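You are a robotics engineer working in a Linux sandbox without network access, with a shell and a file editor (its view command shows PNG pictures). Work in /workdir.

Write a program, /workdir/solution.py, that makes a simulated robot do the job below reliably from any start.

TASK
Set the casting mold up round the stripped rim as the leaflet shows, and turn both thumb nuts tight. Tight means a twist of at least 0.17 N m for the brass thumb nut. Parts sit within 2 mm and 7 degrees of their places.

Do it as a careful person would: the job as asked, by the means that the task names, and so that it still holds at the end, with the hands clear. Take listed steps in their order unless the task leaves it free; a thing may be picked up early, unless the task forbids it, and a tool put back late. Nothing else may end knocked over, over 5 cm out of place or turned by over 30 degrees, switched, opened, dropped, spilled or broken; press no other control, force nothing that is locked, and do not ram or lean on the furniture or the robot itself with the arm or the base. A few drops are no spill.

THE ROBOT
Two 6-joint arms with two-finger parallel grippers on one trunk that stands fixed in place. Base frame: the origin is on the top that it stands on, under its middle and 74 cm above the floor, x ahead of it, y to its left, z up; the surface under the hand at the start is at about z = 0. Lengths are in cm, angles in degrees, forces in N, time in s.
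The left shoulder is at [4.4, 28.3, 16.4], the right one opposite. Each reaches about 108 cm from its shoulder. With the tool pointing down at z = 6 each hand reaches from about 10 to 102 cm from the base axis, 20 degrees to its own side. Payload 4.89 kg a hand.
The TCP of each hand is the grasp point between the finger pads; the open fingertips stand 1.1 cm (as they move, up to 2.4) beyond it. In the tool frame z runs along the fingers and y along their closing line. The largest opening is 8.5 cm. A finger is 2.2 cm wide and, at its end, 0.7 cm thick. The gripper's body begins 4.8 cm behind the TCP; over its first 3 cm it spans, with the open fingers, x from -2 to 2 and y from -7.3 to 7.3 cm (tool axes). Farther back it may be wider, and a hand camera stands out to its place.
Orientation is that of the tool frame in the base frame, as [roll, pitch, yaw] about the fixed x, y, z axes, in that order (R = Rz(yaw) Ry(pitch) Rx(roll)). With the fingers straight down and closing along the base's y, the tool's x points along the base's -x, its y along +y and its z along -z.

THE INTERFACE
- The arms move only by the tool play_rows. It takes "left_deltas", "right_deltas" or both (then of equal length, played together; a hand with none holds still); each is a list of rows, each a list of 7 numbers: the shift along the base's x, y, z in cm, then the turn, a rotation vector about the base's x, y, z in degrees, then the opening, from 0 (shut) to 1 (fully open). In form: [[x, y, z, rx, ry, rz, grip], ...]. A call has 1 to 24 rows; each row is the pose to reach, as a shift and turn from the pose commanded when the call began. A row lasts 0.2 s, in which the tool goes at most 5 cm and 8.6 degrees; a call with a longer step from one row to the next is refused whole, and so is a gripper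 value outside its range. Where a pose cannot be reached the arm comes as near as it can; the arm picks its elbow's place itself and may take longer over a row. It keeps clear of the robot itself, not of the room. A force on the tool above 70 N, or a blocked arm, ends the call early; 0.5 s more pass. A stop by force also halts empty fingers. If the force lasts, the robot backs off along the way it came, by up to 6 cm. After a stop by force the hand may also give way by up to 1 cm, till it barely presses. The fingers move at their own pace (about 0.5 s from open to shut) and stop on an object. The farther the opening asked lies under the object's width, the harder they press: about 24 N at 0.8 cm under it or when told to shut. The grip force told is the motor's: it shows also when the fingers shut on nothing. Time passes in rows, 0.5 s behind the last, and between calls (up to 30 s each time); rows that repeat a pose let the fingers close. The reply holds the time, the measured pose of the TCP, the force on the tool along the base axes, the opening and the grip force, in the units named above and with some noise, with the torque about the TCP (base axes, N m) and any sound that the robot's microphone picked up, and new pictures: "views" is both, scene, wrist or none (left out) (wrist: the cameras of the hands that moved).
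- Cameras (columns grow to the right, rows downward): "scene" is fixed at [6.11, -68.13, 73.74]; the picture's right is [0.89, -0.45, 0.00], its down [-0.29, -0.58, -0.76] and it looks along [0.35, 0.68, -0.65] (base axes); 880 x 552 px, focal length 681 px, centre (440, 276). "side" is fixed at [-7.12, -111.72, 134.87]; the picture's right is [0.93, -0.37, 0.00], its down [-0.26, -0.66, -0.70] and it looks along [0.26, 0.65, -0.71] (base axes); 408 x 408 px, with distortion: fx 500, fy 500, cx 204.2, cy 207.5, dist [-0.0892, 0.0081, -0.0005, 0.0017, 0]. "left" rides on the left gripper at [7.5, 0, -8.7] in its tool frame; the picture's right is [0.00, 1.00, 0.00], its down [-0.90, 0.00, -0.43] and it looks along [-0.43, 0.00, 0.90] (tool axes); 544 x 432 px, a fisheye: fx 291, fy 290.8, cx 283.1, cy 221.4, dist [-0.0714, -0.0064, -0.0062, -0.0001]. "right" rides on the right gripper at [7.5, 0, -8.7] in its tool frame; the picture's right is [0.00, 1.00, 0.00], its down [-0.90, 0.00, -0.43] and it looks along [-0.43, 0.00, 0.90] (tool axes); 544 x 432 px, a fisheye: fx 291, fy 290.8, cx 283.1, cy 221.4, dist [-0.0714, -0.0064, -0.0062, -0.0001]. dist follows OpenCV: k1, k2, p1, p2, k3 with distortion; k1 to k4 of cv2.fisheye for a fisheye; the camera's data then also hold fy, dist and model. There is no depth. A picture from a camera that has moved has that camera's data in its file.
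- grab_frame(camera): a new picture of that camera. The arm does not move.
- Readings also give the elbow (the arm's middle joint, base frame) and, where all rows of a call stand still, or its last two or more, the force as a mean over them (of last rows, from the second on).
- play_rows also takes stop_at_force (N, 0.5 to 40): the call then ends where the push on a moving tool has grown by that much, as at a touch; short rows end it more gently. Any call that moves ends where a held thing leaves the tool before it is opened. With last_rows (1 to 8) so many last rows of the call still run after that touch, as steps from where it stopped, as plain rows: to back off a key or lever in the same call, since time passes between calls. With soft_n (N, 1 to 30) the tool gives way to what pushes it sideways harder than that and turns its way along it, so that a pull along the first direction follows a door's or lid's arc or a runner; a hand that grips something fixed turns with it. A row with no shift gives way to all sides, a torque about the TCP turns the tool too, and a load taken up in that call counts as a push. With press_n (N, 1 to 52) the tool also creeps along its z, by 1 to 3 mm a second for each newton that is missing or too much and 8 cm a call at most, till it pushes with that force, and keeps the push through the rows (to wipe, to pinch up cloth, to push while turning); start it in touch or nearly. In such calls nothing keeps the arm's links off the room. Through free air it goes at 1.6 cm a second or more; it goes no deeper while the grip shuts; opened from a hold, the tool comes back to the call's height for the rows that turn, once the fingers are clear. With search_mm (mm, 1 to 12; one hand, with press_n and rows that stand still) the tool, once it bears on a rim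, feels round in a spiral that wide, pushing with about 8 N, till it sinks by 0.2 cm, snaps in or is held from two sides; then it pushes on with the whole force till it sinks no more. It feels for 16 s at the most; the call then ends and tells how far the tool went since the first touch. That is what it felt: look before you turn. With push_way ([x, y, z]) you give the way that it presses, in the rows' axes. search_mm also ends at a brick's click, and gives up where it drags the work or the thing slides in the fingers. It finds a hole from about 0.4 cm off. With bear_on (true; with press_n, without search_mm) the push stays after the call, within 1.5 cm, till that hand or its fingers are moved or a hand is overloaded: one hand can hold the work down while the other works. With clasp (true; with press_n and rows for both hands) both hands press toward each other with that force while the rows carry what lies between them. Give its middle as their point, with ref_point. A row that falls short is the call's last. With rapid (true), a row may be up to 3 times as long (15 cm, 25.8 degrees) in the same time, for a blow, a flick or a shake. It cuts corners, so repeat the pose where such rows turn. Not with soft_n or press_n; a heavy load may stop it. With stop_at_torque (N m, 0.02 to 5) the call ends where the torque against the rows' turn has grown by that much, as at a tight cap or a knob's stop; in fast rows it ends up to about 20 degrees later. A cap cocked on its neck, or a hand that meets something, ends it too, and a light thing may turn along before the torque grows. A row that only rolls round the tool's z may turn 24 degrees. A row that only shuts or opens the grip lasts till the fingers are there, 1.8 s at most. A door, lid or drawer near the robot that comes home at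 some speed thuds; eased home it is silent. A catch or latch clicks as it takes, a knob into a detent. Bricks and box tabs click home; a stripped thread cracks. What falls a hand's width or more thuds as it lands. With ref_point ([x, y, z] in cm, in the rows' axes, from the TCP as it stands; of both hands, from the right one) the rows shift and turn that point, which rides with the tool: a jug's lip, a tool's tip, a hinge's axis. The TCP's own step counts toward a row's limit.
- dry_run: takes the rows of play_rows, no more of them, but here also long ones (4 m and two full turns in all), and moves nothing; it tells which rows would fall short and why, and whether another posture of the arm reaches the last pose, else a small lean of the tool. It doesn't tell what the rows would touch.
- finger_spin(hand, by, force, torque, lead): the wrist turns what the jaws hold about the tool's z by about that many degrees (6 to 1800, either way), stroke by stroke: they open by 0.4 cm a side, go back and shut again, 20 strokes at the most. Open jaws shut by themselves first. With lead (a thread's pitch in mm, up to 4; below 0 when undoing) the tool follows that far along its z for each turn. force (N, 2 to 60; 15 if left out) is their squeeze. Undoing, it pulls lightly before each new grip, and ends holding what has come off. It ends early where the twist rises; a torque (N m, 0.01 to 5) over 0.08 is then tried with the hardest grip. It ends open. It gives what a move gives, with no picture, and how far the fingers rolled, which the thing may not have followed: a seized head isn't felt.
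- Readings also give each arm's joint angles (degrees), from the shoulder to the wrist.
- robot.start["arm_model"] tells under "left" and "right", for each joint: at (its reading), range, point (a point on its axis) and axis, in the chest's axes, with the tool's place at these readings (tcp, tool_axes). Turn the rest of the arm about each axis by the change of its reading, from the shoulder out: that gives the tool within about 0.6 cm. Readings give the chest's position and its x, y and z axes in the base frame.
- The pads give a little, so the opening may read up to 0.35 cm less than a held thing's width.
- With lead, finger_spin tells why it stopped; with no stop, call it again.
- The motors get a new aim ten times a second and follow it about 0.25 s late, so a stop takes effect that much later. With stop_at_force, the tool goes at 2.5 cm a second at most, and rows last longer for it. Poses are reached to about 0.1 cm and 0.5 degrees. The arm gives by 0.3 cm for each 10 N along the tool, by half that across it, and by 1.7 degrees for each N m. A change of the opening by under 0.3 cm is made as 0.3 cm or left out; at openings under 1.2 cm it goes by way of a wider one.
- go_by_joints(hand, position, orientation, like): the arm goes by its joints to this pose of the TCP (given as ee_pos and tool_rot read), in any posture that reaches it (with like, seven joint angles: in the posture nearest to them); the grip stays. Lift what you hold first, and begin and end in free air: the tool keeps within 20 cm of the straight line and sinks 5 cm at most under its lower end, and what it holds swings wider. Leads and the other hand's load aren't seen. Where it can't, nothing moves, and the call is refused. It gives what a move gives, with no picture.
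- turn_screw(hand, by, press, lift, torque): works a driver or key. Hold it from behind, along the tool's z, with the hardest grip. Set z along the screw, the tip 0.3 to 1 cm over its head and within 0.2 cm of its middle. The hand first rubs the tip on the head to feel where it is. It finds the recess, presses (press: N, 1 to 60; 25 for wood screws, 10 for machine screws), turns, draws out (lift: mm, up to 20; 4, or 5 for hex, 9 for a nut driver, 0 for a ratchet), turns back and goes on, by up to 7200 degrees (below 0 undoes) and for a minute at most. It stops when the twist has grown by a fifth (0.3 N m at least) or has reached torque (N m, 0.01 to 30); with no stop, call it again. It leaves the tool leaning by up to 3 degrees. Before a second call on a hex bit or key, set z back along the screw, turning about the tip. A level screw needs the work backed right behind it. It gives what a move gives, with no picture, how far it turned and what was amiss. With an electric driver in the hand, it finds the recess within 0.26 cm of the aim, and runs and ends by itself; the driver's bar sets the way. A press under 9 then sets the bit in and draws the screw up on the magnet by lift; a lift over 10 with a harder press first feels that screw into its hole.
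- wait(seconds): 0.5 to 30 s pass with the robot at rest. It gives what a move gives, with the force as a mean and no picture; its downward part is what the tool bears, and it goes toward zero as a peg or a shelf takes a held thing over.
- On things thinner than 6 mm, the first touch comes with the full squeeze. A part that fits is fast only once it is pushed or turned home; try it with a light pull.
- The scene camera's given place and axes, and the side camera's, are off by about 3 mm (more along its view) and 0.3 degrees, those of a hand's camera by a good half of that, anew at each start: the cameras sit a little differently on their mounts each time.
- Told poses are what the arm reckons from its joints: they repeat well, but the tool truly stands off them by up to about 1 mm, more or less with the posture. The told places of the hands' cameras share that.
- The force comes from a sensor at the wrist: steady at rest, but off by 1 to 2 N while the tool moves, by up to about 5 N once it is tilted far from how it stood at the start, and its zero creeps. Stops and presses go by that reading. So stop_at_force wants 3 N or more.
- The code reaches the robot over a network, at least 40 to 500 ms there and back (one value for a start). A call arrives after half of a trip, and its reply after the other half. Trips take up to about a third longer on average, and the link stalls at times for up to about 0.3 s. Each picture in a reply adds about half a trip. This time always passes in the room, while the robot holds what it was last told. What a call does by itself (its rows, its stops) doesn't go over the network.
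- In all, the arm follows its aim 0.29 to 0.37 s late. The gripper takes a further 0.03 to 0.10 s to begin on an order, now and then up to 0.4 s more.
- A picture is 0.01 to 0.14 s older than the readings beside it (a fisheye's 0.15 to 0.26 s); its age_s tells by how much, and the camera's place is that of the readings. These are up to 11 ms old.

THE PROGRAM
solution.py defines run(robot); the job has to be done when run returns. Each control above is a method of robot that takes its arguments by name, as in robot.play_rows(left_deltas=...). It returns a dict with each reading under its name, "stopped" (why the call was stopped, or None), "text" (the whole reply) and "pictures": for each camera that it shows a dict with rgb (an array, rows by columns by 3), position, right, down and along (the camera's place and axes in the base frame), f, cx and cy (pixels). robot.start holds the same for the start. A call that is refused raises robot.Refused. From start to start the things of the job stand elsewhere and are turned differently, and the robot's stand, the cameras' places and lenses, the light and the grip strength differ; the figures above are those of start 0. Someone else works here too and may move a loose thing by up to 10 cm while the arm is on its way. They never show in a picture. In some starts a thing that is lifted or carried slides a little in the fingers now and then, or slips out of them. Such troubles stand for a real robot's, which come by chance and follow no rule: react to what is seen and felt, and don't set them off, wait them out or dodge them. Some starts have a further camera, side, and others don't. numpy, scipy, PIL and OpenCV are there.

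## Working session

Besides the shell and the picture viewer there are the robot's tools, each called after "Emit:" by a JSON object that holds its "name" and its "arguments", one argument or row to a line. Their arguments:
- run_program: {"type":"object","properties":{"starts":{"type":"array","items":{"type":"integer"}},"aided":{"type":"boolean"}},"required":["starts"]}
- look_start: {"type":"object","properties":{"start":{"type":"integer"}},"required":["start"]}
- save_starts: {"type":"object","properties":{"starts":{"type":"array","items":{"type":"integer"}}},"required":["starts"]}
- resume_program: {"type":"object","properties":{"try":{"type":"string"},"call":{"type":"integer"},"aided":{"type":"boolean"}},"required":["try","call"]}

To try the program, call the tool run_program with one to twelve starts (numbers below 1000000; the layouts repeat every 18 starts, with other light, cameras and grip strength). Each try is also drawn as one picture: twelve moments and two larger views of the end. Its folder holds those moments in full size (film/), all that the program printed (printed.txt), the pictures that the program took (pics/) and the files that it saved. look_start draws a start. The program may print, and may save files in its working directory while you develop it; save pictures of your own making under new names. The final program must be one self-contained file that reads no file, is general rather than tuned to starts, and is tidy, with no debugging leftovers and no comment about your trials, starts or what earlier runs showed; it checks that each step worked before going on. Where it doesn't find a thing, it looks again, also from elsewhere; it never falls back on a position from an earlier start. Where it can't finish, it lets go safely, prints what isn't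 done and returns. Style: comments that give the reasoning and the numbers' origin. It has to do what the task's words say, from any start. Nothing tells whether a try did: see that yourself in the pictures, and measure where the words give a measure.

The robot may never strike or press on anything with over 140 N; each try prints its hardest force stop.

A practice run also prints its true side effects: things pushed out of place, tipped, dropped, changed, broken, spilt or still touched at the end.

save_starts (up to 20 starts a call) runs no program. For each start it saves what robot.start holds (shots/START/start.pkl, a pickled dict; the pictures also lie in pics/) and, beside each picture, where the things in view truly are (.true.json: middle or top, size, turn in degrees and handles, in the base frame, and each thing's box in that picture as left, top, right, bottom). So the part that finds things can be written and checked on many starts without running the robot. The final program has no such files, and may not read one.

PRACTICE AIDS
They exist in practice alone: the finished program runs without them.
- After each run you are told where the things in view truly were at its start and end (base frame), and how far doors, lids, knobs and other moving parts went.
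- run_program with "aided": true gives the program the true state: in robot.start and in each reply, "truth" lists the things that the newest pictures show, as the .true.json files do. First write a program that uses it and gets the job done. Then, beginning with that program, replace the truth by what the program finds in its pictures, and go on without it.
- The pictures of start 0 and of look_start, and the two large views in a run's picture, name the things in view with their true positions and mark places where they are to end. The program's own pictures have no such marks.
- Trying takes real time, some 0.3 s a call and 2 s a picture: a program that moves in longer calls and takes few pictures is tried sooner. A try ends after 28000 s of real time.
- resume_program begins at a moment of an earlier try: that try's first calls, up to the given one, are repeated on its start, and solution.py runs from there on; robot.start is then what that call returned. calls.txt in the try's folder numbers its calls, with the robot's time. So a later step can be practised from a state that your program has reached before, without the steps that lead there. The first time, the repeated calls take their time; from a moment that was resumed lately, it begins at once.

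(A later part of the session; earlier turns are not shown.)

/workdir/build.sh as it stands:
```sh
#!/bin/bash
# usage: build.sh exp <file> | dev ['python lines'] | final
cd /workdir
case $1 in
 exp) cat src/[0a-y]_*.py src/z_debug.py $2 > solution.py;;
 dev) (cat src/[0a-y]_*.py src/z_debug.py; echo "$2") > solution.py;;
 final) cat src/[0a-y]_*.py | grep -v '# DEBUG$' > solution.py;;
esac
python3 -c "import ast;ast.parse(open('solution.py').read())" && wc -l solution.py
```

```bash
cd /workdir; cat src/0_header.py src/d_finding.py src/e_bench.py
```

```text
"""Set the casting mold up round the rim as the leaflet shows, and turn both thumb nuts tight.

The leaflet's order is: the green plate into the base, the two domes, the rim and the cone onto its pins, the two
short and the two long walls into the posts' slots, the frame over the studs, and the nuts onto these.

The table is first looked over with a hand's camera, and every thing is measured by fitting its edges to the
pictures. Then one rule is followed till all is done: look closely at the part that is next, and make the one move
that it needs. If it sits in its place, the step is done. If it can be gripped the right way up, it is put in.
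Otherwise it is turned over, set down elsewhere or pushed into the open. So each step is checked by eye before the
next begins, and a part that was moved or has slipped out of the fingers is treated like any other.
"""

# ---------------------------------------------------------------------------
# Finding: several pictures are merged into a view from above, and searched
# for each thing's colour within its outline
# ---------------------------------------------------------------------------

def colours(rgb):
    """Brightness, blue over red, and green over both. As logarithms, the last two hardly mind shade."""
    r, g, b = np.moveaxis(np.log(rgb + 8), -1, 0)
    return np.stack([(r + g + b) / 3, b - r, g - (r + b) / 2], -1)


# The lowest and the highest colour of each thing, from deep shade to glare.
YELLOW = (3.6, -2.6, 0.17), (5.6, -0.4, 1.2)
WHITE = (4.7, -0.15, -0.04), (5.6, 0.15, 0.05)
COLOURS = {
    BASE: WHITE, LEAFLET: WHITE, DOME: YELLOW, NUT: YELLOW,
    **dict.fromkeys(WALLS, ((4.2, -0.2, -0.04), (5.6, 0.16, 0.05))),
    PLATE: ((3.2, -0.4, 0.22), (5.5, 0.2, 0.8)),
    CONE: ((3.0, -2.4, -1.0), (5.5, -0.25, -0.13)),
    RIM: ((4.0, -0.6, 0.02), (5.6, -0.05, 0.16)),
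    FRAME: ((3.0, -0.15, -0.04), (4.7, 0.2, 0.05)),
    STAND: ((3.4, -0.9, -0.02), (5.1, -0.25, 0.12)),
}
COLOUR_NOISE = np.array([0.2, 0.08, 0.04])


def likeness(colour, limits):
    beyond = np.maximum(np.maximum(limits[0] - colour, colour - limits[1]), 0) / COLOUR_NOISE
    return np.exp(-0.5 * (beyond ** 2).sum(-1)).astype(np.float32)


def colour_share(views, part, others):
    """How much of what is seen of a part has its colour."""
    points, found = part.pose(part.shape.skin[0]), [np.zeros(2)]
    for view in views:
        seen = view.sees(points, (part, *others))
        found.append(likeness(colours(view.sample(view.project(points[None]))[0]), COLOURS[part.shape])[seen])
    return np.concatenate(found).mean()


class TopView:
    """An area at one height, as the median of the pictures: what is higher or lower, and glare, fade out."""

    def __init__(self, views, area, height, cell):
        self.cell, self.height = cell, height
        self.grid = np.stack(np.meshgrid(np.arange(*area[:2], cell), np.arange(*area[2:], cell), [height]), -1)[:, :, 0]
        sparse = self.grid[::4, ::4]
        layers = []
        for view in views:
            seen = ndimage.binary_erosion(view.sees(sparse.reshape(-1, 3)).reshape(sparse.shape[:2]), border_value=1)
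            seen = np.kron(seen, np.ones((4, 4), bool))[:len(self.grid), :self.grid.shape[1]]
            layers.append(np.where(seen[..., None], colours(view.sample(view.project(self.grid))), np.inf))
        layers = np.sort(layers, 0)
        count = np.isfinite(layers).sum(0, keepdims=True)
        median = sum(np.take_along_axis(layers, k, 0)[0] for k in ((count - 1) // 2, count // 2)) / 2
        self.seen = count[0, ..., 0] > 0
        self.colour = median[tuple(ndimage.distance_transform_edt(~self.seen, return_indices=True)[1])]
        # Edges as vectors of the doubled angle, so that it doesn't matter which side is the lighter.
        scaled = self.colour / COLOUR_NOISE
        gy, gx = (ndimage.gaussian_filter(scaled, (1.2, 1.2, 0), order=o) for o in ((1, 0, 0), (0, 1, 0)))
        power = (gx ** 2 + gy ** 2).sum(-1) + 0.25 ** 2
        self.edges = [(e.sum(-1) / power * self.seen).astype(np.float32) for e in (gx ** 2 - gy ** 2, 2 * gx * gy)]

    def merit(self, shape, yaw, colour):
        """At every place, how well the shape's outline, turned by yaw, lies on edges and holds its colour."""
        outlines = [turn(yaw * Z)[:2, :2] @ outline.T / self.cell for outline in shape.face]
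        half = int(np.abs(outlines[0]).max()) + 2
        inside, *edges = np.zeros((3, 2 * half + 1, 2 * half + 1), np.float32)
        cv2.fillPoly(inside, [(16 * (o.T + half)).astype(np.int32) for o in outlines], 1.0, shift=4)
        for outline in outlines:
            for a, b in zip(outline.T, np.roll(outline.T, 1, 0)):
                columns, rows = np.rint(np.linspace(a, b, int(np.linalg.norm(b - a)) + 2) + half).astype(int).T
                across = 2 * np.radians(heading(b - a) + 90)
                edges[0][rows, columns], edges[1][rows, columns] = np.cos(across), np.sin(across)
        total = lambda image, kernel: cv2.filter2D(image, -1, kernel, borderType=cv2.BORDER_CONSTANT)
        return (np.maximum(sum(map(total, self.edges, edges)) / np.hypot(*edges).sum(), 0)
                * total(colour, inside / inside.sum()))

    def matches(self, shape, yaws):
        """The likeliest poses of a shape, the best first."""
        colour = likeness(self.colour, COLOURS[shape]) * self.seen
        merits = np.array([self.merit(shape, yaw, colour) for yaw in yaws])
        merit = merits.max(0)
        peaks = (merit == ndimage.maximum_filter(merit, int(min(shape.size[:2]) / self.cell) | 1)) & (merit > 0.05)
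        return [level(*self.grid[i, j, :2], self.height - shape.face_height, yaws[merits[:, i, j].argmax()])
                for i, j in sorted(zip(*peaks.nonzero()), key=lambda at: -merit[at])]

    def board(self):
        """The blue board that the kit lies on, as far as it is in view; it fills about half of the area.
        The grey mat beside it is 0.5 less blue. A camera's cast shifts both alike, so the limit is put between them."""
        _, blueness, greenness = np.moveaxis(self.colour, -1, 0)
        blue = (blueness > np.percentile(blueness[self.seen], 75) - 0.25) & (greenness < 0.2) & self.seen
        blue = ndimage.binary_opening(blue, iterations=3)
        labels = ndimage.label(blue)[0]
        points = self.grid[labels == np.bincount(labels.ravel(), blue.ravel()).argmax()][:, :2]
        return block(cv2.boxPoints(cv2.minAreaRect(points.astype(np.float32))), -1, BOARD_THICK, 0.5)


def climb(shape, tally, middles, turns, stride):
    """Let the best of many poses, given by middle and rotation, climb by random steps. Returns those that end apart."""
    rng, best = np.random.default_rng(0), np.argsort(-tally(middles, turns))[:20]
    middles, turns = middles[best], turns[best]
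    # A step turns the part's far ends about as far as it shifts them.
    levers = np.sqrt(shape.size @ shape.size - shape.size ** 2) / 2
    for size in np.geomspace(stride * levers.max(), 0.06, 24):
        steps = rng.normal(0, size, (24, len(best), 6)) * (rng.random((24, len(best), 6)) < 0.5)
        steps[0] = 0
        middles = middles + steps[..., :3]
        turns = turns @ Rotation.from_rotvec(steps[..., 3:].reshape(-1, 3) / levers).as_matrix().reshape(24, -1, 3, 3)
        totals = tally(middles.reshape(-1, 3), turns.reshape(-1, 3, 3)).reshape(24, -1)
        fittest = totals.argmax(0), np.arange(len(best))
        middles, turns, totals = middles[fittest], turns[fittest], totals[fittest]
    found = []
    for k in np.argsort(-totals):
        part = Body(shape, Pose(middles[k] - turns[k] @ shape.middle, turns[k]))
        if totals[k] > 0.7 * totals.max() and all(unlike(part, other) > 0.3 for other in found):
            found.append(part)
    return found[:5]


class Traces:
    """What one picture shows of a part that is none of the known things.

    votes: for (1) or against (-1) the part by colour; 0 where a known thing could have that colour itself.
    edges: new edges that border on its colour, blurred, as complex numbers of twice their direction.
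    """

    def __init__(self, view, shape, things):
        height, width = view.image.shape[:2]
        pixels = np.mgrid[:height:2, :width:2][::-1].reshape(2, -1).T + 0.5
        full = lambda values: np.kron(values.reshape(height // 2, -1), np.ones((2, 2), values.dtype))
        rays, alike = view.rays(pixels), likeness(colours(view.image), COLOURS[shape])
        table = np.where(view.within(pixels), np.abs(view.pose.t[2] / rays[:, 2]), 0)
        ranges = np.array([table, *(thing.entry(view.pose.t, rays) for thing in (view.own_hand, *things))])
        self.view, self.ranges = view, ndimage.minimum_filter(full(ranges.min(0)), 3)
        owners = full(ranges.argmin(0))
        # Stretches of the colour that are wider than the part can look are table or mat.
        across = int(min(1.3 * np.median(shape.size) * view.focal[0] / (view.pose.t[2] - 4), 200)) | 1
        explained = cv2.morphologyEx(alike, cv2.MORPH_OPEN, np.ones((across, across), np.uint8)) > 0.3
        new = cv2.Canny(cv2.GaussianBlur(view.image, (0, 0), 0.8).astype(np.uint8), 20, 45) * (view.taken == 0)
        for k, thing in enumerate((view.own_hand, *things), 1):
            shown = owners == k
            if shown.any() and (thing.shape is LEAFLET or alike[shown].mean() > 0.25):
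                explained |= shown
            if thing.shape is LEAFLET or thing is view.own_hand:
                new[ndimage.maximum_filter(shown, 11)] = 0
        self.votes = np.minimum(2 * alike - 1, ~ndimage.maximum_filter(explained, 7))
        gy, gx = (ndimage.gaussian_filter(view.image, (1, 1, 0), order=o) for o in ((1, 0, 0), (0, 1, 0)))
        doubled = -((gx + 1j * gy) ** 2).sum(-1)
        self.edges = 6 * ndimage.gaussian_filter(
            (new > 0) * ndimage.maximum_filter(alike, 5) * doubled / (np.abs(doubled) + 9), 2.5)

    def read(self, image, points):
        """The values of votes or edges at points; 0 where a known thing hides them."""
        at = indices(np.clip(self.view.project(points), 0, np.array(image.shape[::-1]) - 1))
        sight = self.view.pose.t - points
        return image[at] * (np.einsum("...i,...i", sight, sight) < (self.ranges[at] + 0.4) ** 2)


def grid_over(area, step):
    return np.moveaxis(np.mgrid[area[0]:area[1]:step, area[2]:area[3]:step, 0.3:9.5:step], 0, -1)


def blobs(shape, traces, area):
    """Clusters of points in the area that the pictures vote for, the weightiest first."""
    grid = grid_over(area, 0.4 if shape in ROUND else 0.5)
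    votes = np.array([trace.read(trace.votes, grid) for trace in traces], np.float32)
    weight = votes.sum(0) / ((votes != 0).sum(0) + 1)
    labels, count = ndimage.label(weight > 0.4, np.ones((3, 3, 3)))
    order = np.argsort(-ndimage.sum(weight - 0.3, labels, np.arange(count) + 1))
    return [grid[labels == label + 1] for label in order[:4]]


def poses_by_colour(shape, traces, blob):
    """However a part lies, it covers its colour in all pictures at once. It is thrown onto a blob in many ways."""
    traces = sorted(traces, key=lambda trace: -trace.read(trace.votes, blob).sum())[:4]

    def tally(middles, turns):
        points = middles[:, None] + (shape.skin[0] - shape.middle) @ turns.swapaxes(1, 2)
        facing, total = shape.skin[1] @ turns.swapaxes(1, 2), 0
        for trace in traces:
            # Each vote counts by the size that its bit of the surface has in the picture.
            sight = trace.view.pose.t - points
            size = np.maximum(np.einsum("...i,...i", facing, sight), 0) / np.einsum("...i,...i", sight, sight) ** 1.5
            total += (trace.read(trace.votes, points) * size).sum(1)
        return total

    rng, rests = np.random.default_rng(0), Rotation.from_matrix([swing(up, Z) for up in KINDS[shape].ups])
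    spins = Rotation.from_euler("z", rng.uniform(0, 7, (1200, 1))) * rests[rng.integers(len(rests), size=1200)]
    turns = np.vstack([spins.as_matrix(), Rotation.random(1200, random_state=0).as_matrix()])
    spots = rng.choice(shape.skin[0], len(turns)) - shape.middle
    return climb(shape, tally, rng.choice(blob, len(turns)) - np.einsum("nij,nj->ni", turns, spots), turns, 0.3)


def edges_in_space(traces, area):
    """Points and directions of edges that three pictures or more agree on."""
    grid = grid_over(area, 0.25).reshape(-1, 3)
    grid = grid[sum(np.abs(trace.read(trace.edges, grid)) > 0.3 for trace in traces) >= 3]
    planes = []
    for trace in traces:
        pixels, along = trace.view.project(grid), np.sqrt(trace.read(trace.edges, grid))
        rays = trace.view.rays(pixels), trace.view.rays(pixels + np.c_[along.real, along.imag])
        planes.append(np.abs(along)[:, None] * unit(np.cross(*rays)))
    _, spreads, axes = np.linalg.svd(np.stack(planes, 1))
    agreed = spreads[:, 2] < 0.1 * spreads[:, 1]
    return grid[agreed], axes[agreed, 2]


def poses_by_edges(shape, traces, area, throws=20000):
    """Where a part lies on things of its own colour, its edges still show. It is thrown so that one meets one."""
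    points, tangents = shape.edges(100 * Z)
    chosen = np.linspace(0, len(points) - 1, 64).astype(int)
    points, tangents = points[chosen] - shape.middle, tangents[chosen]

    def tally(middles, turns):
        at, ahead = (middles[:, None] + p @ turns.swapaxes(1, 2) for p in (points, points + 0.1 * tangents))
        total = 0
        for trace in traces:
            along = (trace.view.project(ahead) - trace.view.project(at)) @ (1, -1j)
            agreement = (trace.read(trace.edges, at) * along ** 2).real / (np.abs(along) ** 2 + 0.05)
            total += np.minimum(agreement, 0.8).sum(1)
        return total

    rng, (spots, ways) = np.random.default_rng(0), edges_in_space(traces, area)
    if not len(spots):
        return []
    frames = lambda a: np.stack([a, b := unit(np.cross(a, rng.normal(size=a.shape))), np.cross(a, b)], -1)
    there, here = rng.integers(len(spots), size=throws), rng.integers(len(points), size=throws)
    turns = frames(ways[there] * rng.choice((-1, 1), (throws, 1))) @ frames(tangents[here]).swapaxes(1, 2)
    return climb(shape, tally, spots[there] - np.einsum("nij,nj->ni", turns, points[here]), turns, 0.08)


def unlike(a, b):
    """How far one part sticks out of another."""
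    points = b.pose.inv()(a.points())
    return np.min([solid.distance(points) for solid in b.shape.solids], 0).max()


# ---------------------------------------------------------------------------
# What is known of the table, and how it is learned from pictures
# ---------------------------------------------------------------------------

TABLE = 7, 57, -48, 44      # the part of the table that is searched: x from, to, y from, to
FOUND, SURE = 0.5, 0.7      # shares of a thing's edges that must show to take it as found, and to look no further

# The slack of a thing that stands flat where it was measured, or only about there;
# of a part that is more or less down in its seat; and of one that may lean on something.
NEAR = np.array([0.2, 0.2, 0.05, 0.12, 0.12, 1.0])
FLAT = np.array([0.8, 0.8, 0.05, 0.1, 0.1, 10])
SEATED = np.array([0.1, 0.1, 0.2, 2, 2, 1])
FREE = np.array([0.6, 0.6, 0.6, 8, 8, 8])


class Trouble(Exception):
    """A step didn't go as it should; it may be tried again."""


class Fit(typing.NamedTuple):
    merit: float
    share: float
    slack: np.ndarray
    part: Body


def levelled(pose):
    return Pose(pose.t, turn(heading(pose.R[:, 0]) * Z))


def around(point, reach):
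    return point[0] - reach, point[0] + reach, point[1] - reach, point[1] + reach


def surroundings(board):
    """What isn't measured: things lie beyond the board's ends, and the room's wall stands behind its 54 cm."""
    (near, right, _), (_, left, _) = board.points().min(0), board.points().max(0)
    return [block(rectangle(10, 80, left + 2, left + 42), 0, 15, 5.0),
            block(rectangle(10, 80, right - 1, right - 41), 0, 15, 5.0),
            block(rectangle(near + 54, near + 90, -100, 100), 0, 100, 20.0)]


def kept_in(pose, board):
    """That pose of a hand, which spans 10 cm each way, moved clear of the room's wall and of the tall things
    that stand from 15 cm beyond the board's right end."""
    near, right, _ = board.points().min(0)
    return Pose((min(pose.t[0], near + 42), max(pose.t[1], right - 3), pose.t[2]), pose.R)


def walls_in(stand, views):
    """The walls that are seen in the stand's slots."""
    found = []
    for y in STAND_SLOTS:
        walls = [Body(shape, stand.pose @ level(0, y, STAND_FLOOR)) for shape in WALLS]
        for wall in walls:
            fit(views, [wall], [NEAR], [stand], FINE)
        supports = [support(views, wall, [stand]) for wall in walls]
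        if max(shown.share for shown in supports) > FOUND + 0.05:
            # Most of a short wall's edges also lie on a long one, so what decides is whether the further ones show.
            found.append(walls[np.argmax([shown.good - FOUND * shown.seen for shown in supports])])
    return found


class Bench:
    def __init__(self):
        self.board = self.leaflet = self.base = self.stand = None
        self.sides = []         # the room round the board
        self.loose = []         # parts that aren't known to be in place
        self.placed = {}        # for each step that is done, its part's pose in the base's axes
        self.refuted = []       # (shape, point) where a close look showed no such part
        self.stale = True       # the whole table has to be looked over

    def built(self):
        return {step: Body(STEPS[step][0], self.base.pose @ pose) for step, pose in self.placed.items()}

    def things(self, but=None):
        things = [self.board, self.leaflet, self.base, self.stand, *self.loose, *self.built().values()]
        return [thing for thing in things if thing and thing is not but]

    def floors(self, part):
        """The heights of what lies under a part's middle, or so near that the part may rest on its edge."""
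        eye, reach = part.middle + 100 * Z, np.clip(0.4 * part.shape.size[1], 0.4, 1.5)
        rays = unit(at_height(np.vstack([(0, 0), polygon(0, 0, reach, 6)]), -100))
        ranges = np.min([thing.entry(eye, rays) for thing in self.things()], 0)
        return {round(max(eye[2] - distance, 0), 1) for distance in ranges}

    def gaps(self, points, but=None):
        """For each point, about how far the nearest thing on the board is, as seen from above."""
        return np.min([solid.distance(thing.pose.inv()(at_height(points[:, :2], thing.pose(solid.middle)[2])), 100)
                       for thing in self.things(but) if thing is not self.board for solid in thing.shape.solids], 0)

    def seat(self, step, height=0.0):
        """A step's part in its place. The pins go with the plate, which has a little play in the base."""
        shape, pose = STEPS[step]
        if shape in ON_PINS:
            pose = self.placed.get(0, STEPS[0][1]) @ pose.shifted(-SLAB_TOP * Z)
        return Body(shape, self.base.pose @ pose.shifted(height * Z))

    def over_seat(self, step, part):
        """How high the part stands over its seat; infinite if it is beside that, or askew.
        One that has missed its pin or slots is at least 0.6 cm off, one way or another."""
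        seat = self.seat(step)
        off = part.middle - seat.middle
        askew = part.pose.tilt if part.shape in ROUND else min(
            np.linalg.norm(turn_vector(twin.pose.R @ seat.pose.R.T))
            for twin in ([part] if part.shape is PLATE else twins(part)))
        return abs(off[2]) if np.hypot(*off[:2]) < 0.25 and askew < 5 else np.inf

    def accept(self, step, part):
        self.loose.remove(part)
        seat = STEPS[step][1]
        measured = levelled(self.base.pose.inv() @ part.pose).at_height(seat.t[2])
        self.placed[step] = measured if part.shape is PLATE else seat

    # --- The base, the stand, the board and the leaflet -------------------------

    def find_fixtures(self, views):
        low = TopView(views, TABLE, BOARD_THICK, 0.2)
        self.board = low.board()
        self.sides = surroundings(self.board)
        top = TopView(views, TABLE, BOARD_THICK + SLAB_TOP, 0.2)
        # The base is alike at both ends; these turns put the cone's end to the right, as the leaflet shows it.
        bases = self.fixtures(views, BASE, top.matches(BASE, range(-180, 0, 4))[:3])
        if not bases:
            raise Trouble("the mold's base is not in sight")
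        self.base = bases[0]
        # The stand is nearly square, so it is also tried crosswise, and the walls in its slots decide.
        poses = top.matches(STAND, range(0, 180, 4))[:2]
        poses += top.matches(STAND, [heading(poses[0].R[:, 1])])[:1] if poses else []
        stands = self.fixtures(views, STAND, poses)
        self.stand = max(stands, key=lambda stand: len(walls_in(stand, views)), default=None)
        # The leaflet stands behind the work and faces the robot.
        self.leaflet = next((Body(LEAFLET, pose) for pose in low.matches(LEAFLET, range(-30, 31, 2))
                             if pose.t[0] > self.base.middle[0] + 5), None)

    def fixtures(self, views, shape, poses):
        """Those of these guesses at a thing on the board that fit, the best first."""
        found = {}
        for pose in poses:
            body = Body(shape, pose.at_height(BOARD_THICK))
            within = [Body(STEPS[step][0], body.pose @ seat) for step, seat in self.placed.items() if shape is BASE]
            fit(views, [body], [FLAT], within)
            found[body] = support(views, body, within).share
        return sorted((body for body in found if found[body] > FOUND), key=found.get, reverse=True)

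    def measure(self, views, others, view_slack=FIXED):
        """Measure the base afresh, since it stands loose, and the plate in it while its pins are needed."""
        base, built = Body(BASE, levelled(self.base.pose)), self.built()
        plate = [built.pop(0)] if 0 in built and len(built) < 4 else []
        others = [*built.values(), *others]
        fit(views, [base, *plate], [NEAR, *(NEAR * (0.5, 0.5, 1, 1, 1, 0.7) for _ in plate)], others,
            view_slack=view_slack)
        share = support(views, base, [*plate, *others]).share
        log("  base", views[0].number, show(base.pose), "%.2f" % share)  # DEBUG
        # A part that has fallen onto it may hide much of it.
        if share < 0.4:
            self.stale = True
            raise Trouble("the base is not where it was")
        self.base = base
        if plate:
            self.placed[0] = levelled(base.pose.inv() @ plate[0].pose).at_height(SLAB_TOP)

    # --- The parts -------------------------------------------------------------------

    def rests(self, part, turns):
        """The part, turned in each of these ways, on each floor under it."""
        floors = self.floors(part)
        return [resting(part.shape, R, part.middle, floor) for R in turns for floor in floors]

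    def fitted(self, guess, slack, views):
        """Fit a guess; one that may lean is also tried resting flat. Gives the fits that could be true."""
        shape, others = guess.shape, [thing for thing in self.things() if thing is not self.leaflet]
        part = Body(shape, guess.pose)
        fit(views, [part], [slack], others)
        # Only the pins tell the plate's ends and sides apart, only lip and hub the rim's, only the collar a nut's.
        if shape in (PLATE, RIM, NUT):
            ways = flipped(part, 180 * np.array([0 * Z, X, Y, Z][:4 if shape is PLATE else 2]))
            merits = [support(views, way, others).margin + 3 * way.pose.R[2, 2] for way in ways]
            log_flip(shape, ways, merits)  # DEBUG
            part = ways[np.argmax(merits)]
        share, colour = support(views, part, others).share, colour_share(views, part, others)
        # It has to rest on something, and be sunk in nothing but the pins and studs that go into it.
        # A big part may have shoved aside those that stand on the pins.
        firm = [other for other in others if shape in ROUND or other.shape not in ON_PINS]
        sunk = min(other.distance(part.points(), 0) for other in firm) < -0.45 or part.points()[:, 2].min() < -0.25
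        afloat = clearance([part], others, 0.5) > 0.45
        refuted = any(shape is other and apart(point, part.middle) < 1.5 for other, point in self.refuted)
        # Parts mostly rest flat, and mostly upright; that decides between fits that are about as good.
        merit = share + 0.5 * colour + 0.1 * (slack is not FREE) + 0.03 * (part.pose.tilt < 5)
        log_guess(part, merit, share, colour, sunk + 2 * afloat, slack is not FREE)  # DEBUG
        # Clear edges may make up for a tinted colour. A white wall needs them anyway: glare on the wood's grain,
        # or its empty place on the white base, gives it a share of up to 0.55.
        if share > max(FOUND + 0.1 * (shape in WALLS), SURE - 0.6 * colour) and not (sunk or afloat or refuted):
            yield Fit(merit, share, slack, part)
        if slack is FREE:
            rank, twin, off = nearest_rest(part)
            R = swing(twin.pose.R @ KINDS[shape].ups[rank], Z) @ part.pose.R
            for flat in self.rests(part, [R]) if off < 25 else ():
                yield from self.fitted(flat, FLAT, views)

    def guesses(self, shape, views, area):
        """Groups of guesses with their slack: first upright where the view from above shows the part's
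        outline, then in any way where the pictures show its edges, and its colour."""
        things = self.things()
        if shape not in WALLS:
            top = TopView(views, area, max(shape.size[2], 1.6), 0.2)
            parts = [Body(shape, pose) for pose in top.matches(shape, [0] if shape in ROUND else range(0, 180, 4))]
            alike = [thing for thing in things if thing is self.leaflet or COLOURS.get(thing.shape) is COLOURS[shape]]
            parts = [part for part in parts if all(thing.distance(part.middle[None], 1) > 0.3 for thing in alike)]
            for part in parts[:3]:
                yield self.rests(part, [part.pose.R]), FREE
        traces = [Traces(view, shape, things) for view in views]
        turns = [turn(yaw * Z) @ swing(up, Z) for up in KINDS[shape].ups for yaw in range(0, 360, 30 if up[0] else 360)]
        yield poses_by_edges(shape, traces, area), FREE
        for blob in blobs(shape, traces, area):
            parts = poses_by_colour(shape, traces, blob)
            if parts and shape in ROUND:
                # A small part's outline tells little of how it is turned.
                yield self.rests(parts[0], turns), FLAT
            yield parts, FREE

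    def find(self, shape, views, area, hints=(), enough=SURE):
        """Measure a part that is none of the known things: by the hints, else anywhere in the area.
        Returns the part, or None, and the share of its edges that show."""
        fits, rest = [], [view.without(self.things()) for view in views]
        for parts, slack in itertools.chain(hints, self.guesses(shape, rest, area)):
            fits += [fitted for part in parts for fitted in self.fitted(part, slack, rest)]
            if any(fitted.share > enough and fitted.slack is not FREE for fitted in fits):
                break
        log_fits(shape, views, fits)  # DEBUG
        if not fits:
            return None, 0
        _, share, slack, part = max(fits, key=lambda fitted: fitted.merit)
        fit(views, [part], [slack], self.things(self.leaflet), FINE, view_slack=ARM)
        return part, share

    def missing(self, shape):
        """How many parts of this shape are neither placed nor known to lie somewhere."""
        return sum(other is shape for other, _ in STEPS) - sum(thing.shape is shape for thing in self.things())

    def find_parts(self, views):
        """Find, to about 0.3 cm, all parts that aren't placed.
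        A small part fits into a big one of its colour, so the big ones go first."""
        self.loose = []
        for wall in walls_in(self.stand, views) if self.stand else ():
            if self.missing(wall.shape):
                self.loose.append(wall)
        for shape in (PLATE, FRAME, *WALLS, *ROUND):
            while self.missing(shape) and (part := self.find(shape, views, TABLE, enough=FOUND + 0.05)[0]):
                self.loose.append(part)
        self.stale = False

    def review(self, views):
        """The pins are short, so a touch can knock a part off them. One that is seen to have left its seat counts
        as loose again. In its seat, a part shows 0.58 of its edges and 0.48 of its colour at the least."""
        for step, seat in self.built().items():
            if seat.shape not in ON_PINS:
                continue
            pose, part = self.placed.pop(step), self.seat(step)
            fit(views, [part], [SEATED], self.things())
            shown = support(views, part, self.things())
            if shown.seen > 40 and shown.share < 0.55:
                part, _ = self.find(seat.shape, views, around(seat.middle, 12), [([seat], FREE)])
                log("  review", step, shown, part and show(part.pose))  # DEBUG
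            if part and np.linalg.norm(part.middle - self.seat(step).middle) > 0.4:
                self.loose.append(part)
            elif part or colour_share(views, seat, self.things()) > 0.25:
                self.placed[step] = pose
```

```bash
cd /workdir; sed -n 1,330p src/h_job.py
```

```text
# ---------------------------------------------------------------------------
# The job. One hand works at a time; the other is swung out of its way.
# ---------------------------------------------------------------------------

# From 29 cm up a camera covers about 30 by 60 cm, so these stops show each place three times or more.
SURVEY = (40, 22), (28, 12), (38, 2), (28, -10), (40, -16), (36, -32), (28, -24)
# Glare or a bad angle would spoil a second round like the first, so each has its own shift and height.
ROUNDS = (0, 0, 29), (-6, 4, 25), (2, -4, 25)
# 0.17 N m is asked. The pads slip on a nut at 0.25 to 0.6, by the gripper's strength, so the first twist can
# always be felt. As the wrist's reading swings by 0.05, the nut is then taken on as far toward the second as it goes.
SNUG, TIGHT = 0.2, 0.4
PITCH = 1.0         # mm, of the M6 studs
TRIES = 20          # looks at one part; each leads to one move with it


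class Job:
    def __init__(self, robot):
        readings = dict(robot.start)
        self.hand, self.idle = Hand(robot, "left", readings), Hand(robot, "right", readings)
        self.bench = Bench()
        self.load = None        # the held part, with its pose in the tool's axes
        self.hold = None        # how it was taken
        self.failed = []        # the tool's poses in which taking a part went wrong
        self.misses = 0         # how often that has happened since a part was last moved
        self.rounds = itertools.cycle(ROUNDS)
        self.in_vain = False    # no part has been confirmed since the table was last looked over
        self.twisted = {}       # for each nut that has been turned, whether the wrist felt it go tight

    # --- Moving and looking ------------------------------------------------------

    def room(self, pose, limit, opening, but=None, stretch=1.0, load=None):
        """The clearance of hand, wrist and load with the tool at that pose."""
        movers = [gripper(pose, opening), self.hand.wrist(pose)]
        movers += [Body(load.shape, pose @ load.pose)] if load else []
        sides = self.bench.sides if angle(pose.R[:, 2], -Z) > 20 else []
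        return clearance(movers, self.bench.things(but) + sides, limit, stretch)

    def route(self, goal):
        """Up, across and down, no higher than it takes to pass 1.5 cm clear of everything.
        The hand goes across upright, since its wrist sweeps far out when it leans."""
        hand = self.hand
        if apart(goal.t, hand.aim.t) < 0.5 and np.linalg.norm(turn_vector(goal.R @ hand.aim.R.T)) < 4:
            return (goal,)
        opening = hand.width if self.load else max(hand.width, hand.opening)
        for height in (*np.arange(goal.t[2], HIGH, 1.0), HIGH):
            start, end = hand.aim.at_height(max(height, hand.aim.t[2])), goal.at_height(height)
            corners = start, hand.upright(start), hand.upright(end), end
            poses = [pose for leg in zip(corners, corners[1:]) for pose in hand.way(*leg, 2.0)]
            if all(self.room(pose, 1.5, opening, load=self.load) >= 1.5 for pose in poses[::-1]):
                break
        return *corners, goal

    def look_from(self, pose):
        """Take a picture from that pose, or from the nearest that is free and in reach."""
        hand = self.hand
        inward = ((35, 0, 0) - pose.t) * (1, 1, 0)
        for share in (0, 0.1, 0.2, 0.35, 0.5):
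            there = hand.reachable(pose.shifted(share * inward))
            while self.bench.base and there.t[2] < HIGH and self.room(there, 2.0, FULL_OPEN) < 2.0:
                there = there.shifted(Z)
            if hand.reaches(there):
                return hand.look(*(self.route(there) if self.bench.base else [there]))
        raise Trouble(f"the {hand.name} hand can't get there to look")

    def look_at(self, body, turned=0):
        """Three pictures from a triangle over the body, so that no edge lies along all lines between them."""
        hand = self.hand
        hand.opening = FULL_OPEN
        roll = np.clip(hand.roll(hand.aim), -100, 100)
        yaw = hand.bearing(body.middle) + roll - np.copysign(turned, roll)
        above = Pose(body.middle, pointing(yaw)).at_height(max(body.points()[:, 2].max() + 7, 11))
        poses = [kept_in(above @ Pose((x, y, 0)), self.bench.board) for x, y in ((0, -7), (-8, 0), (0, 7))]
        if apart(poses[2].t, hand.aim.t) < apart(poses[0].t, hand.aim.t):
            poses.reverse()
        return [self.look_from(pose) for pose in poses]

    def change_hands(self):
        self.hand.swing_to(PARKED)
        self.hand, self.idle = self.idle, self.hand
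        self.hand.swing_to(0)

    # --- Getting to know the table -------------------------------------------------

    def survey(self):
        # The two cameras differ in brightness, and what is lost in glare in one may show in the other.
        if self.in_vain:
            self.change_hands()
        hand, bench, self.in_vain = self.hand, self.bench, True
        hand.opening = FULL_OPEN
        stops = at_height(SURVEY, 0) + next(self.rounds)
        hand.move(hand.reachable(hand.aim.at_height(max(hand.aim.t[2], stops[0, 2]))))
        views = [self.look_from(Pose(stop, pointing(0))) for stop in stops]
        bench.find_fixtures(views)
        if not hand.mount:
            self.calibrate()
            for view in views:
                view.pose = view.told @ hand.mount
            bench.find_fixtures(views)
        if CONFIG.get("survey only"): raise Stop  # DEBUG
        bench.find_parts(views)
        log_bench(bench)  # DEBUG

    def calibrate(self):
        """The camera may sit 0.2 cm off its told place. Seen with the hand turned five ways, the base must stay
        where it is, and that tells the error. Each picture is fitted before the next, so none starts far off."""
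        hand, bench, views, mount = self.hand, self.bench, [], Pose()
        hand.opening = FULL_OPEN
        base, others = Body(BASE, bench.base.pose), bench.things(bench.base)
        sight = turn(-(CAMERA_TILT - 5) * Y) @ Z        # a little over the fingers
        for yaw, lean in ((0, 0), (50, 0), (-60, 0), (-90, 25), (-130, -15)):
            R = pointing(hand.side * yaw, lean)
            views.append(self.look_from(Pose(base.pose(3 * Z) - R @ (CAMERA_AT + 22 * sight), R)))
            for view in views:
                view.pose = view.told @ mount
            # The board's height is known, and tells how far the camera sits along its view.
            base.pose = levelled(base.pose).at_height(BOARD_THICK)
            mount = mount @ fit(views, [base], [FLAT * (1, 1, 0.02, 1, 1, 1)], others, WIDE,
                                view_slack=ARM, mount_slack=MOUNT)
        share = support(views, base, others).share
        log("mount", hand.name, show(mount), show(base.pose), "%.2f" % share)  # DEBUG
        if share < FOUND:
            bench.stale = True
            raise Trouble(f"the {hand.name} camera could not be checked on the base")
        hand.mount, bench.base = mount, base

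    def candidate(self, step):
        """The loose part to use for a step: of two alike the nearer, which may also be in the other's way."""
        bench, shape = self.bench, STEPS[step][0]
        if bench.stale or not any(part.shape is shape for part in bench.loose):
            self.survey()
        parts = [part for part in bench.loose if part.shape is shape]
        if not parts:
            bench.refuted = []
            raise Trouble("it is nowhere in sight")
        return min(parts, key=lambda part: apart(part.middle, bench.seat(step).middle))

    def inspect(self, step, part):
        """Look at a part from close by, and follow it if it has rolled on or been moved."""
        bench, shape, misses = self.bench, part.shape, 0
        for look in range(4):
            if self.idle.serves(part.middle) and not self.hand.serves(part.middle):
                self.change_hands()
            if not self.hand.mount:
                self.calibrate()
            views = self.look_at(part, 70 * (look > 0))
            at_mold = bench.base.distance(part.middle[None] * (1, 1, 0) + Z, 2) < 2
            if at_mold:
                bench.measure(views, bench.loose, ARM)
            seats = [bench.seat(step, height) for height in (0, 0.6) if at_mold]
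            bench.loose.remove(part)
            found, share = bench.find(shape, views, around(part.middle, 12 + shape.size[0] / 2),
                                      [(seats, SEATED), ([part], FREE)])
            # On its side, the rim hardly shows its faces from above; it keeps the way round that it had.
            if found and shape is RIM and 60 < found.pose.tilt < 120 and found.pose.R[:, 2] @ part.pose.R[:, 2] < -0.7:
                found, = flipped(found, [180 * X])
            misses += not found
            if misses == 2:
                break
            bench.loose.append(found or part)
            # Among thousands of guesses, one may fit the wood's grain fairly well, but not twice in the same way.
            if found and (apart(found.middle, part.middle) < 2.5 if share > SURE else unlike(found, part) < 0.3):
                self.in_vain = False
                if at_mold:
                    bench.review(views)
                return found
            part = found or part
        bench.refuted.append((shape, part.middle))
        bench.stale = True
        raise Trouble("it is not where it was seen")

    # --- Picking up and putting down ---------------------------------------------------

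    def approach(self, hold):
        """From where the hand comes down: with the fingertips over the part, sliding past the faces to be gripped."""
        closing = hold.tool.R[:, 1]
        up = unit(Z - closing * closing[2])
        lowest = hold.tool(Z * fingertip(hold.width))[2] - np.abs(hold.tool.R[2, :2]) @ (1.1, hold.width / 2 + 1)
        return hold.tool.shifted(up * max(hold.part.points()[:, 2].max() + 0.6 - lowest, 1) / up[2])

    def usable(self, holds, part, least=0.1):
        """The holds with room for the hand, each with the opening to come with; the roomiest and best first.
        Under the fingertips a quarter of the gap will do."""
        hand, rated = self.hand, []
        for hold in holds[:400]:
            if abs(hand.roll(hold.tool)) > 160:
                continue
            for spare in (1.0, 0.5):
                opening = opening_for(hold.width, spare)
                gap = min(self.room(hold.tool, 0.5, width, part, 4.0) for width in (opening, hold.width))
                if gap > least:
                    break
            else:
                continue
            way = hand.way(hold.tool, self.approach(hold), 1.2)
            if (clearance([gripper(hold.tool, hold.width + 0.5)], [part or hold.part], 0.1) > 0.05
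                    and all(self.room(pose, 0.2, opening, part) > least for pose in way)):
                tried = sum(np.linalg.norm(pose(2 * (Y + Z)) - hold.tool(2 * (Y + Z))) < 0.7 for pose in self.failed)
                turning = abs(hand.roll(hold.tool) - hand.roll(hand.aim)) / 4000
                rated.append((hold.drawback - gap - 0.6 * spare + tried + turning, hold, opening))
            if len(rated) == 24:
                break
        return [rest for _, *rest in sorted(rated, key=lambda entry: entry[0])]

    def first_in_reach(self, holds, part, least=0.1):
        return next(((hold, opening) for hold, opening in self.usable(holds, part, least)[:8]
                     if self.hand.reaches(self.approach(hold), hold.tool)), None)

    def choose_hold(self, part):
        """The hold that gets the part furthest on. In a tight place the fingers may have to brush past things."""
        for least, holds in ((least, holds) for least in (0.1, -0.2) for holds in ways_on(part)):
            if choice := self.first_in_reach(holds, part, least):
                return choice

    def pushes(self, part):
        """Strokes with the shut fingers that take a part into the open, as (from, to), the best first."""
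        bench, points, shifts = self.bench, part.points(), []
        along = heading(max(part.pose.R.T, key=lambda axis: np.ptp(points @ (axis * (1, 1, 0)))))
        for yaw in range(0, 360, 30):
            way, ends = turn((along + yaw) * Z) @ X, []
            # A flat side that is pushed aslant goes its own way.
            aslant = yaw % 90 > 0 and part.shape not in ROUND
            # The longest stroke takes a wall from the middle of the leaflet's foot past its end.
            for length in range(1, 29):
                moved = Body(part.shape, part.pose.shifted(length * way + 0.15 * Z))
                if clearance([moved], bench.things(part), 0, 20) < -0.1:
                    break
                # A finger needs 2 cm beside the part.
                free = np.minimum(bench.gaps(moved.points(), part), 2).mean()
                ends.append((0.01 * length + 0.005 * apart(moved.middle, bench.base.middle) + aslant - free, length))
                if free == 2 and length > 2:
                    break
            shifts += [(*min(ends[2:]), way)] if ends[2:] else []
        for _, length, way in sorted(shifts, key=lambda shift: shift[0]):
            R = min((pointing(heading(way) + side) for side in (90, -90)),
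                    key=lambda R: abs(self.hand.roll(Pose(part.middle, R))))
            # Pushed low and in line with its middle, it neither tips nor swings round.
            spots = sorted(points, key=lambda p: abs(np.cross(p - part.middle, way)[2]) + p[2] + (p @ way) / 2)
            for point, z in ((p, z) for p in spots for z in (points[:, 2].min() + 0.2, p[2] - 0.25)):
                start = Pose(point - 2 * way, R).at_height(z + fingertip(0))
                stroke = [start.shifted(s * way) for s in range(length + 2)]
                if (all(clearance([gripper(start.shifted(z * Z), 0)], [part], 0.3) >= 0.3 for z in (0, 2, 4))
                        and all(self.room(pose, 0.2, 0, part, 2.0) >= 0.2 for pose in stroke)):
                    yield start, stroke[-1]
                    break

    def nudge(self, part):
        """Push a part into the open; one that leans on something then falls flat. False if there is no way to."""
        hand = self.hand
        for start, end in self.pushes(part):
            over = start.at_height(part.points()[:, 2].max() + 1 + fingertip(0))
            if hand.reaches(over, start, end):
                log("  nudge", show(start), show(end))  # DEBUG
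                hand.opening = 0
                hand.move(*self.route(over), settle=2)
                if not hand.feel((start, 0.3)):
                    hand.feel((end, 0.3))
                part.pose = part.pose.shifted((hand.aim.t - start.t) * (1, 1, 0))
                back = hand.aim.shifted(0.5 * unit(start.t - end.t))
                hand.move(back, back.at_height(over.t[2]))
                self.misses = 0
                return True
        return False

    def pick(self, part, hold, opening):
        hand, approach = self.hand, self.approach(hold)
        self.failed.append(hold.tool)
        self.misses += 1
        hand.opening = opening
        hand.move(*self.route(approach), settle=1)
        # A touch just short of the goal is the board's edge or the like under a fingertip; the hold is still good.
        may_lack = 0.45 if part.shape in ROUND else 0.2
        if hand.feel((hold.tool, 0.3)) and np.linalg.norm(hand.pose.t - hold.tool.t) > may_lack:
            hand.move(approach)
            raise Trouble("a finger met something on the way down")
        # 0.8 under the width gives the full grip, and on nothing the fingers don't swing down into the table.
        hand.set_opening(max(hold.width - 0.9, 0))
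        log("  grip", hand.name, show(hand.pose), "width", hold.width, hand.width, hand.read("contact_force"), "up", hold.up)  # DEBUG
        # The pads square the part up and centre it between them; the rest of the hand's error stays.
        error = hand.pose.inv() @ hold.tool
        held = Pose(error.t * (1, 0, 1), turn(turn_vector(error.R) * Y)) @ hold.tool.inv() @ hold.part.pose
        # No part weighs 3 N, so one that takes 8 N to lift is caught in something.
        if abs(hand.width - hold.width) > 0.25 or (hand.feel((hand.aim.shifted(Z), 0.4), force=8)
                                                   and self.gripping(hold)):
            hand.set_opening(opening)
            hand.move(approach)
            raise Trouble("the fingers didn't get it")
        self.failed.pop()
        self.misses = 0
        self.bench.loose.remove(part)
        self.load, self.hold = Body(part.shape, held), hold
        self.check_load()

    def gripping(self, hold):
        return abs(self.hand.width - hold.width) < 0.3

    def check_load(self):
        if not self.gripping(self.hold):
            raise Trouble("it slipped out of the fingers")

    def let_go(self):
        """Open a little, note where the part is, and draw the fingers up clear of it."""
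        hand = self.hand
        part = Body(self.load.shape, hand.pose @ self.load.pose)
        hand.set_opening(opening_for(self.hold.width, 0.6))
        self.load = None
        self.bench.loose.append(part)
        hand.move(self.approach(self.hold._replace(tool=hand.aim, part=part)).shifted(Z))

    def free_spots(self):
        """Places on the board, those in the open and near the hand first, 4 cm apart."""
        bench, hand = self.bench, self.hand
        spots = at_height(np.mgrid[TABLE[0]:TABLE[1], TABLE[2]:TABLE[3]].reshape(2, -1).T, 0)
        reach = np.linalg.norm(spots[:, :2] - hand.pivot, axis=1)
        spots = spots[(bench.board.shape.solids[0].distance(spots, 10) < -3.5) & (reach > 32) & (reach < 65)]
        merits = np.minimum(bench.gaps(spots), 8) - 0.04 * np.linalg.norm(spots - hand.aim.t, axis=1)
        chosen = []
        for spot in spots[np.argsort(-merits)]:
            if len(chosen) < 14 and all(apart(spot, other) >= 4 for other in chosen):
                chosen.append(spot)
        return chosen

    def put_down(self, up):
        """Put the held part on a free spot of the board, with its direction up pointing up,
        and if possible turned so that the hand can take it on from there."""
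        hand, load, bench = self.hand, self.load, self.bench
        R = hand.aim.R @ load.pose.R
        opening = opening_for(self.hold.width)
        turns = [turn(yaw * Z) @ swing(R @ up, Z) @ R for yaw in sorted(range(-150, 181, 30), key=abs)]
        rank = [tuple(other) for other in KINDS[load.shape].ups].index(tuple(up))
        for picky, spot, R in itertools.product((True, False), self.free_spots(), turns):
```

```bash
cd /workdir; sed -n 330,520p src/h_job.py; ./build.sh dev; python3 dev/undefined.py | grep -v "unused local"
```

```text
        for picky, spot, R in itertools.product((True, False), self.free_spots(), turns):
            part = resting(load.shape, R, spot, BOARD_THICK)
            goal = part.pose @ load.pose.inv()
            over = goal.shifted(1.5 * Z)
            if (abs(hand.roll(goal)) > 160 or clearance([part], bench.things(bench.board), 1.0, 2.0) < 1.0
                    or self.room(goal.shifted(0.6 * Z), 0.8, opening, bench.board) < 0.8
                    or not hand.reaches(goal.shifted(5 * Z), goal)):
                continue
            if picky and not self.first_in_reach(next(itertools.islice(ways_on(part), rank, None))[:8], None):
                continue
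            log("  put down", show(part.pose), "tool", show(goal), "picky", picky)  # DEBUG
            hand.move(*self.route(over))
            self.check_load()
            # Slowly at the end: it may hang lower than it was taken, and a fingertip may touch first.
            hand.feel((goal.shifted(0.8 * Z), 0.2), (goal.shifted(-0.3 * Z), 0.06), force=3)
            log("  touched at %.2f" % (hand.pose.t[2] - goal.t[2]), hand.width, hand.read("contact_force"))  # DEBUG
            return self.let_go()
        raise Trouble("there is no room to put it down")

    # --- Building ------------------------------------------------------------------------

    def tool_at(self, step, yaw):
        """The tool's pose with the held part in its seat, turned by yaw."""
        return self.bench.seat(step).pose @ level(0, 0, 0, yaw) @ self.load.pose.inv()

    def choose_yaw(self, step):
        """How to turn the part in its seat so that the fingers have room, and hide least of the base."""
        hand, shape, options = self.hand, self.load.shape, []
        for yaw in ANY if shape in ROUND else (0,) if shape is PLATE else (0, 180):
            pose = self.tool_at(step, yaw).shifted(Z * (KINDS[shape].rest + 0.15))
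            gap = min(self.room(pose, 0.5, opening, stretch=4.0) for opening in (hand.width, opening_for(hand.width)))
            drawback = (0.005 * apart(pose(CAMERA_AT), self.bench.base.middle) + 10 * (abs(hand.roll(pose)) > 160)
                        + abs(hand.roll(pose) - hand.roll(hand.aim)) / 4000)
            options.append((drawback - gap, yaw))
        return min(options)[1]

    def line_up(self, step, yaw):
        """Hold the part 1.2 cm over where it would first touch. One picture then shows both the base and how the
        part sits in the fingers, in which it may have slid down. Returns the tool's pose at the seat."""
        hand, shape = self.hand, self.load.shape
        for _ in range(3):
            hover = self.tool_at(step, yaw).shifted(Z * (KINDS[shape].entry + 1.2))
            view = hand.look(*self.route(hover))
            self.check_load()
            parts = [Body(shape, hand.pose @ self.load.pose.shifted(slid * Z)) for slid in (0, 0.35, 0.7, 1.05)]
            # The pads leave it no play across them; it can only shift and swing between them.
            for part in parts:
                fit([view], [part], [np.array([0.06, 0.04, 0.15, 0.2, 1.2, 0.3])], (), FINE, hand.pose.R)
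            supports = [support([view], part) for part in parts]
            best = np.argmax([found.margin + 2 * (k == 0) for k, found in enumerate(supports)])
            before = self.load.middle  # DEBUG
            if supports[best].share > 0.4:
                self.load.pose = hand.pose.inv() @ parts[best].pose
            log("  in hand", view.number, (self.load.middle - before).round(2), "tilt %.1f" % (hand.pose @ self.load.pose).tilt, ["%d/%d" % found[:2] for found in supports])  # DEBUG
            self.bench.measure([view], [Body(shape, hand.pose @ self.load.pose), *self.bench.loose])
            goal = self.tool_at(step, yaw)
            if apart(goal.t, hover.t) < 0.3:
                return goal
        raise Trouble("it could not be lined up")

    def insert(self, step):
        """Lower the held part into its seat and let go. Its play is about 0.05 cm, no more than the arm's
        scatter, so where it catches on the way in, the hand feels round for the hole."""
        hand, kind = self.hand, KINDS[self.load.shape]
        yaw = self.choose_yaw(step)
        for _ in range(2):
            goal = self.line_up(step, yaw)
            legs = [(kind.entry + 0.3, 0.2), (kind.entry - 0.35, 0.1), (kind.rest + 0.4, 0.3), (kind.rest - 0.3, 0.1)]
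            hand.feel(*((goal.shifted(z * Z), pace) for z, pace in (legs if kind.entry - kind.rest > 1 else legs[::3])))
            short = lambda: hand.pose.t[2] - goal.t[2] - kind.rest
            log("  down", (goal.R.T @ (hand.pose.t - goal.t)).round(2), "short %.2f" % short(), show(hand.pose))  # DEBUG
            caught = short() < 0.2 or (self.gripping(self.hold) and hand.search())
            log("  search", (goal.R.T @ (hand.pose.t - goal.t)).round(2), "short %.2f" % short(), caught, hand.width) if "search" in LOG["last"] else 0  # DEBUG
            # Whether it really sits is seen afterwards.
            if caught or short() < max(0.35, (kind.entry - kind.rest) / 2) or not self.gripping(self.hold):
                return self.let_go()
            hand.move(hand.aim.at_height(goal.t[2] + kind.entry + 1.2))
        raise Trouble("it doesn't go into its place")

    def tighten(self, step, nut):
        """Run a nut down its stud, six turns, and on until the wrist feels the twist."""
        hand, kind = self.hand, KINDS[NUT]
        seat = self.bench.seat(step).pose.t
        lowest = Pose(seat + Z * (kind.tip + fingertip(kind.width)), pointing(hand.bearing(seat)))
        grasp = lowest.shifted(Z * (nut.pose.t[2] - seat[2]))

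        def turn_to(torque, degrees, **options):
            twist = hand.spin(by=degrees, lead=PITCH, torque=torque, **options)
            # The hand wanders by 0.1 cm a call and would drag the mold along, so it is set back over the stud.
            hand.move(lowest.at_height(max(hand.aim.t[2], lowest.t[2])))
            return twist >= SNUG

        hand.opening = opening_for(kind.width)
        hand.move(*self.route(grasp.shifted(2.5 * Z)), settle=1)
        if hand.feel((grasp, 0.3)):
            raise Trouble("a finger met something on the way down")
        # A call makes about three turns. Pads that slip evenly tell nothing, so the nut is then tried once more.
        for _ in range(4):
            self.twisted[step] = turn_to(SNUG, 1080) and (turn_to(TIGHT, 450, force=60) or turn_to(SNUG, 60))
            if self.twisted[step]:
                break
        hand.move(hand.aim.shifted(3 * Z))

    def bring(self, step, part):
        """Get a part into its seat, or nearer to that: turned over, or out of a place where it can't be taken."""
        choice = self.choose_hold(part)
        if (not choice or self.misses > 1) and self.nudge(part):
            return
        if not choice:
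            if self.idle.serves(part.middle):
                self.change_hands()
            raise Trouble("the hand can't get at it")
        self.pick(part, *choice)
        if self.hold.up is None:
            self.insert(step)
        else:
            self.put_down(self.hold.up)

    def advance(self, step):
        """Look at the step's part, and either find the step done or make the next move with it."""
        part = self.inspect(step, self.candidate(step))
        height, twisted = self.bench.over_seat(step, part), self.twisted.get(step)
        log("  part", show(part.pose), "over seat %.2f" % height)  # DEBUG
        if height < 0.3 and (part.shape is not NUT or twisted):
            self.bench.accept(step, part)
        # A nut that was turned and hasn't gone down has missed its thread, and is put on afresh.
        # One that was felt to go tight must not be pulled at, whatever the pictures say.
        elif part.shape is NUT and (height < (0.9 if twisted is None else 0.3)
                                    or (twisted and apart(part.middle, self.bench.seat(step).middle) < 0.5)):
            self.tighten(step, part)
        else:
            self.twisted.pop(step, None)
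            self.bring(step, part)

    # --- The whole -------------------------------------------------------------------------

    def free_hand(self):
        """After trouble: put down what is still held, or note where it fell from, and get the hand up."""
        hand = self.hand
        if self.load and self.gripping(self.hold):
            part = Body(self.load.shape, hand.pose @ self.load.pose)
            ups = KINDS[part.shape].ups
            self.put_down(ups[0] if self.hold.up is None else min(ups, key=lambda up: angle(part.pose.R @ up, Z)))
        elif self.load:
            self.bench.loose.append(Body(self.load.shape, hand.pose @ self.load.pose))
            self.load = None
        hand.move(hand.aim.at_height(max(hand.aim.t[2], 16)))

    def run(self):
        names = [KINDS[shape].name for shape, _ in STEPS]
        to_do = lambda: [step for step in range(len(STEPS)) if step not in self.bench.placed]
        tries, troubles, troubled = collections.Counter(), collections.Counter(), False
        log_start(self)  # DEBUG
        while to_do() and tries[step := to_do()[0]] < TRIES:
            tries[step] += 1
            try:
                log_step(self, step, names[step])  # DEBUG
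                if troubled:
                    self.free_hand()
                self.idle.swing_to(PARKED)
                troubled = False
                self.advance(step)
            except Trouble as trouble:
                print(f"{names[step]}: {trouble}")
                troubled = True
                # When things keep going wrong, something else may have been taken for the part.
                troubles[step] += 1
                self.bench.stale |= troubles[step] % 3 == 0
        try:
            self.free_hand()
            log_end(self)  # DEBUG
            for hand in (self.hand, self.idle):
                hand.swing_to(0)
        except Trouble as trouble:
            print(f"leaving the work: {trouble}")
        print("Not done: " + ", ".join(names[step] for step in to_do()) if to_do()
              else "The mold is set up and both nuts are tight.")


def run(robot):
    Job(robot).run()
2091 solution.py
unused globals: ['log_walls']
unused methods: []
long lines: []
```

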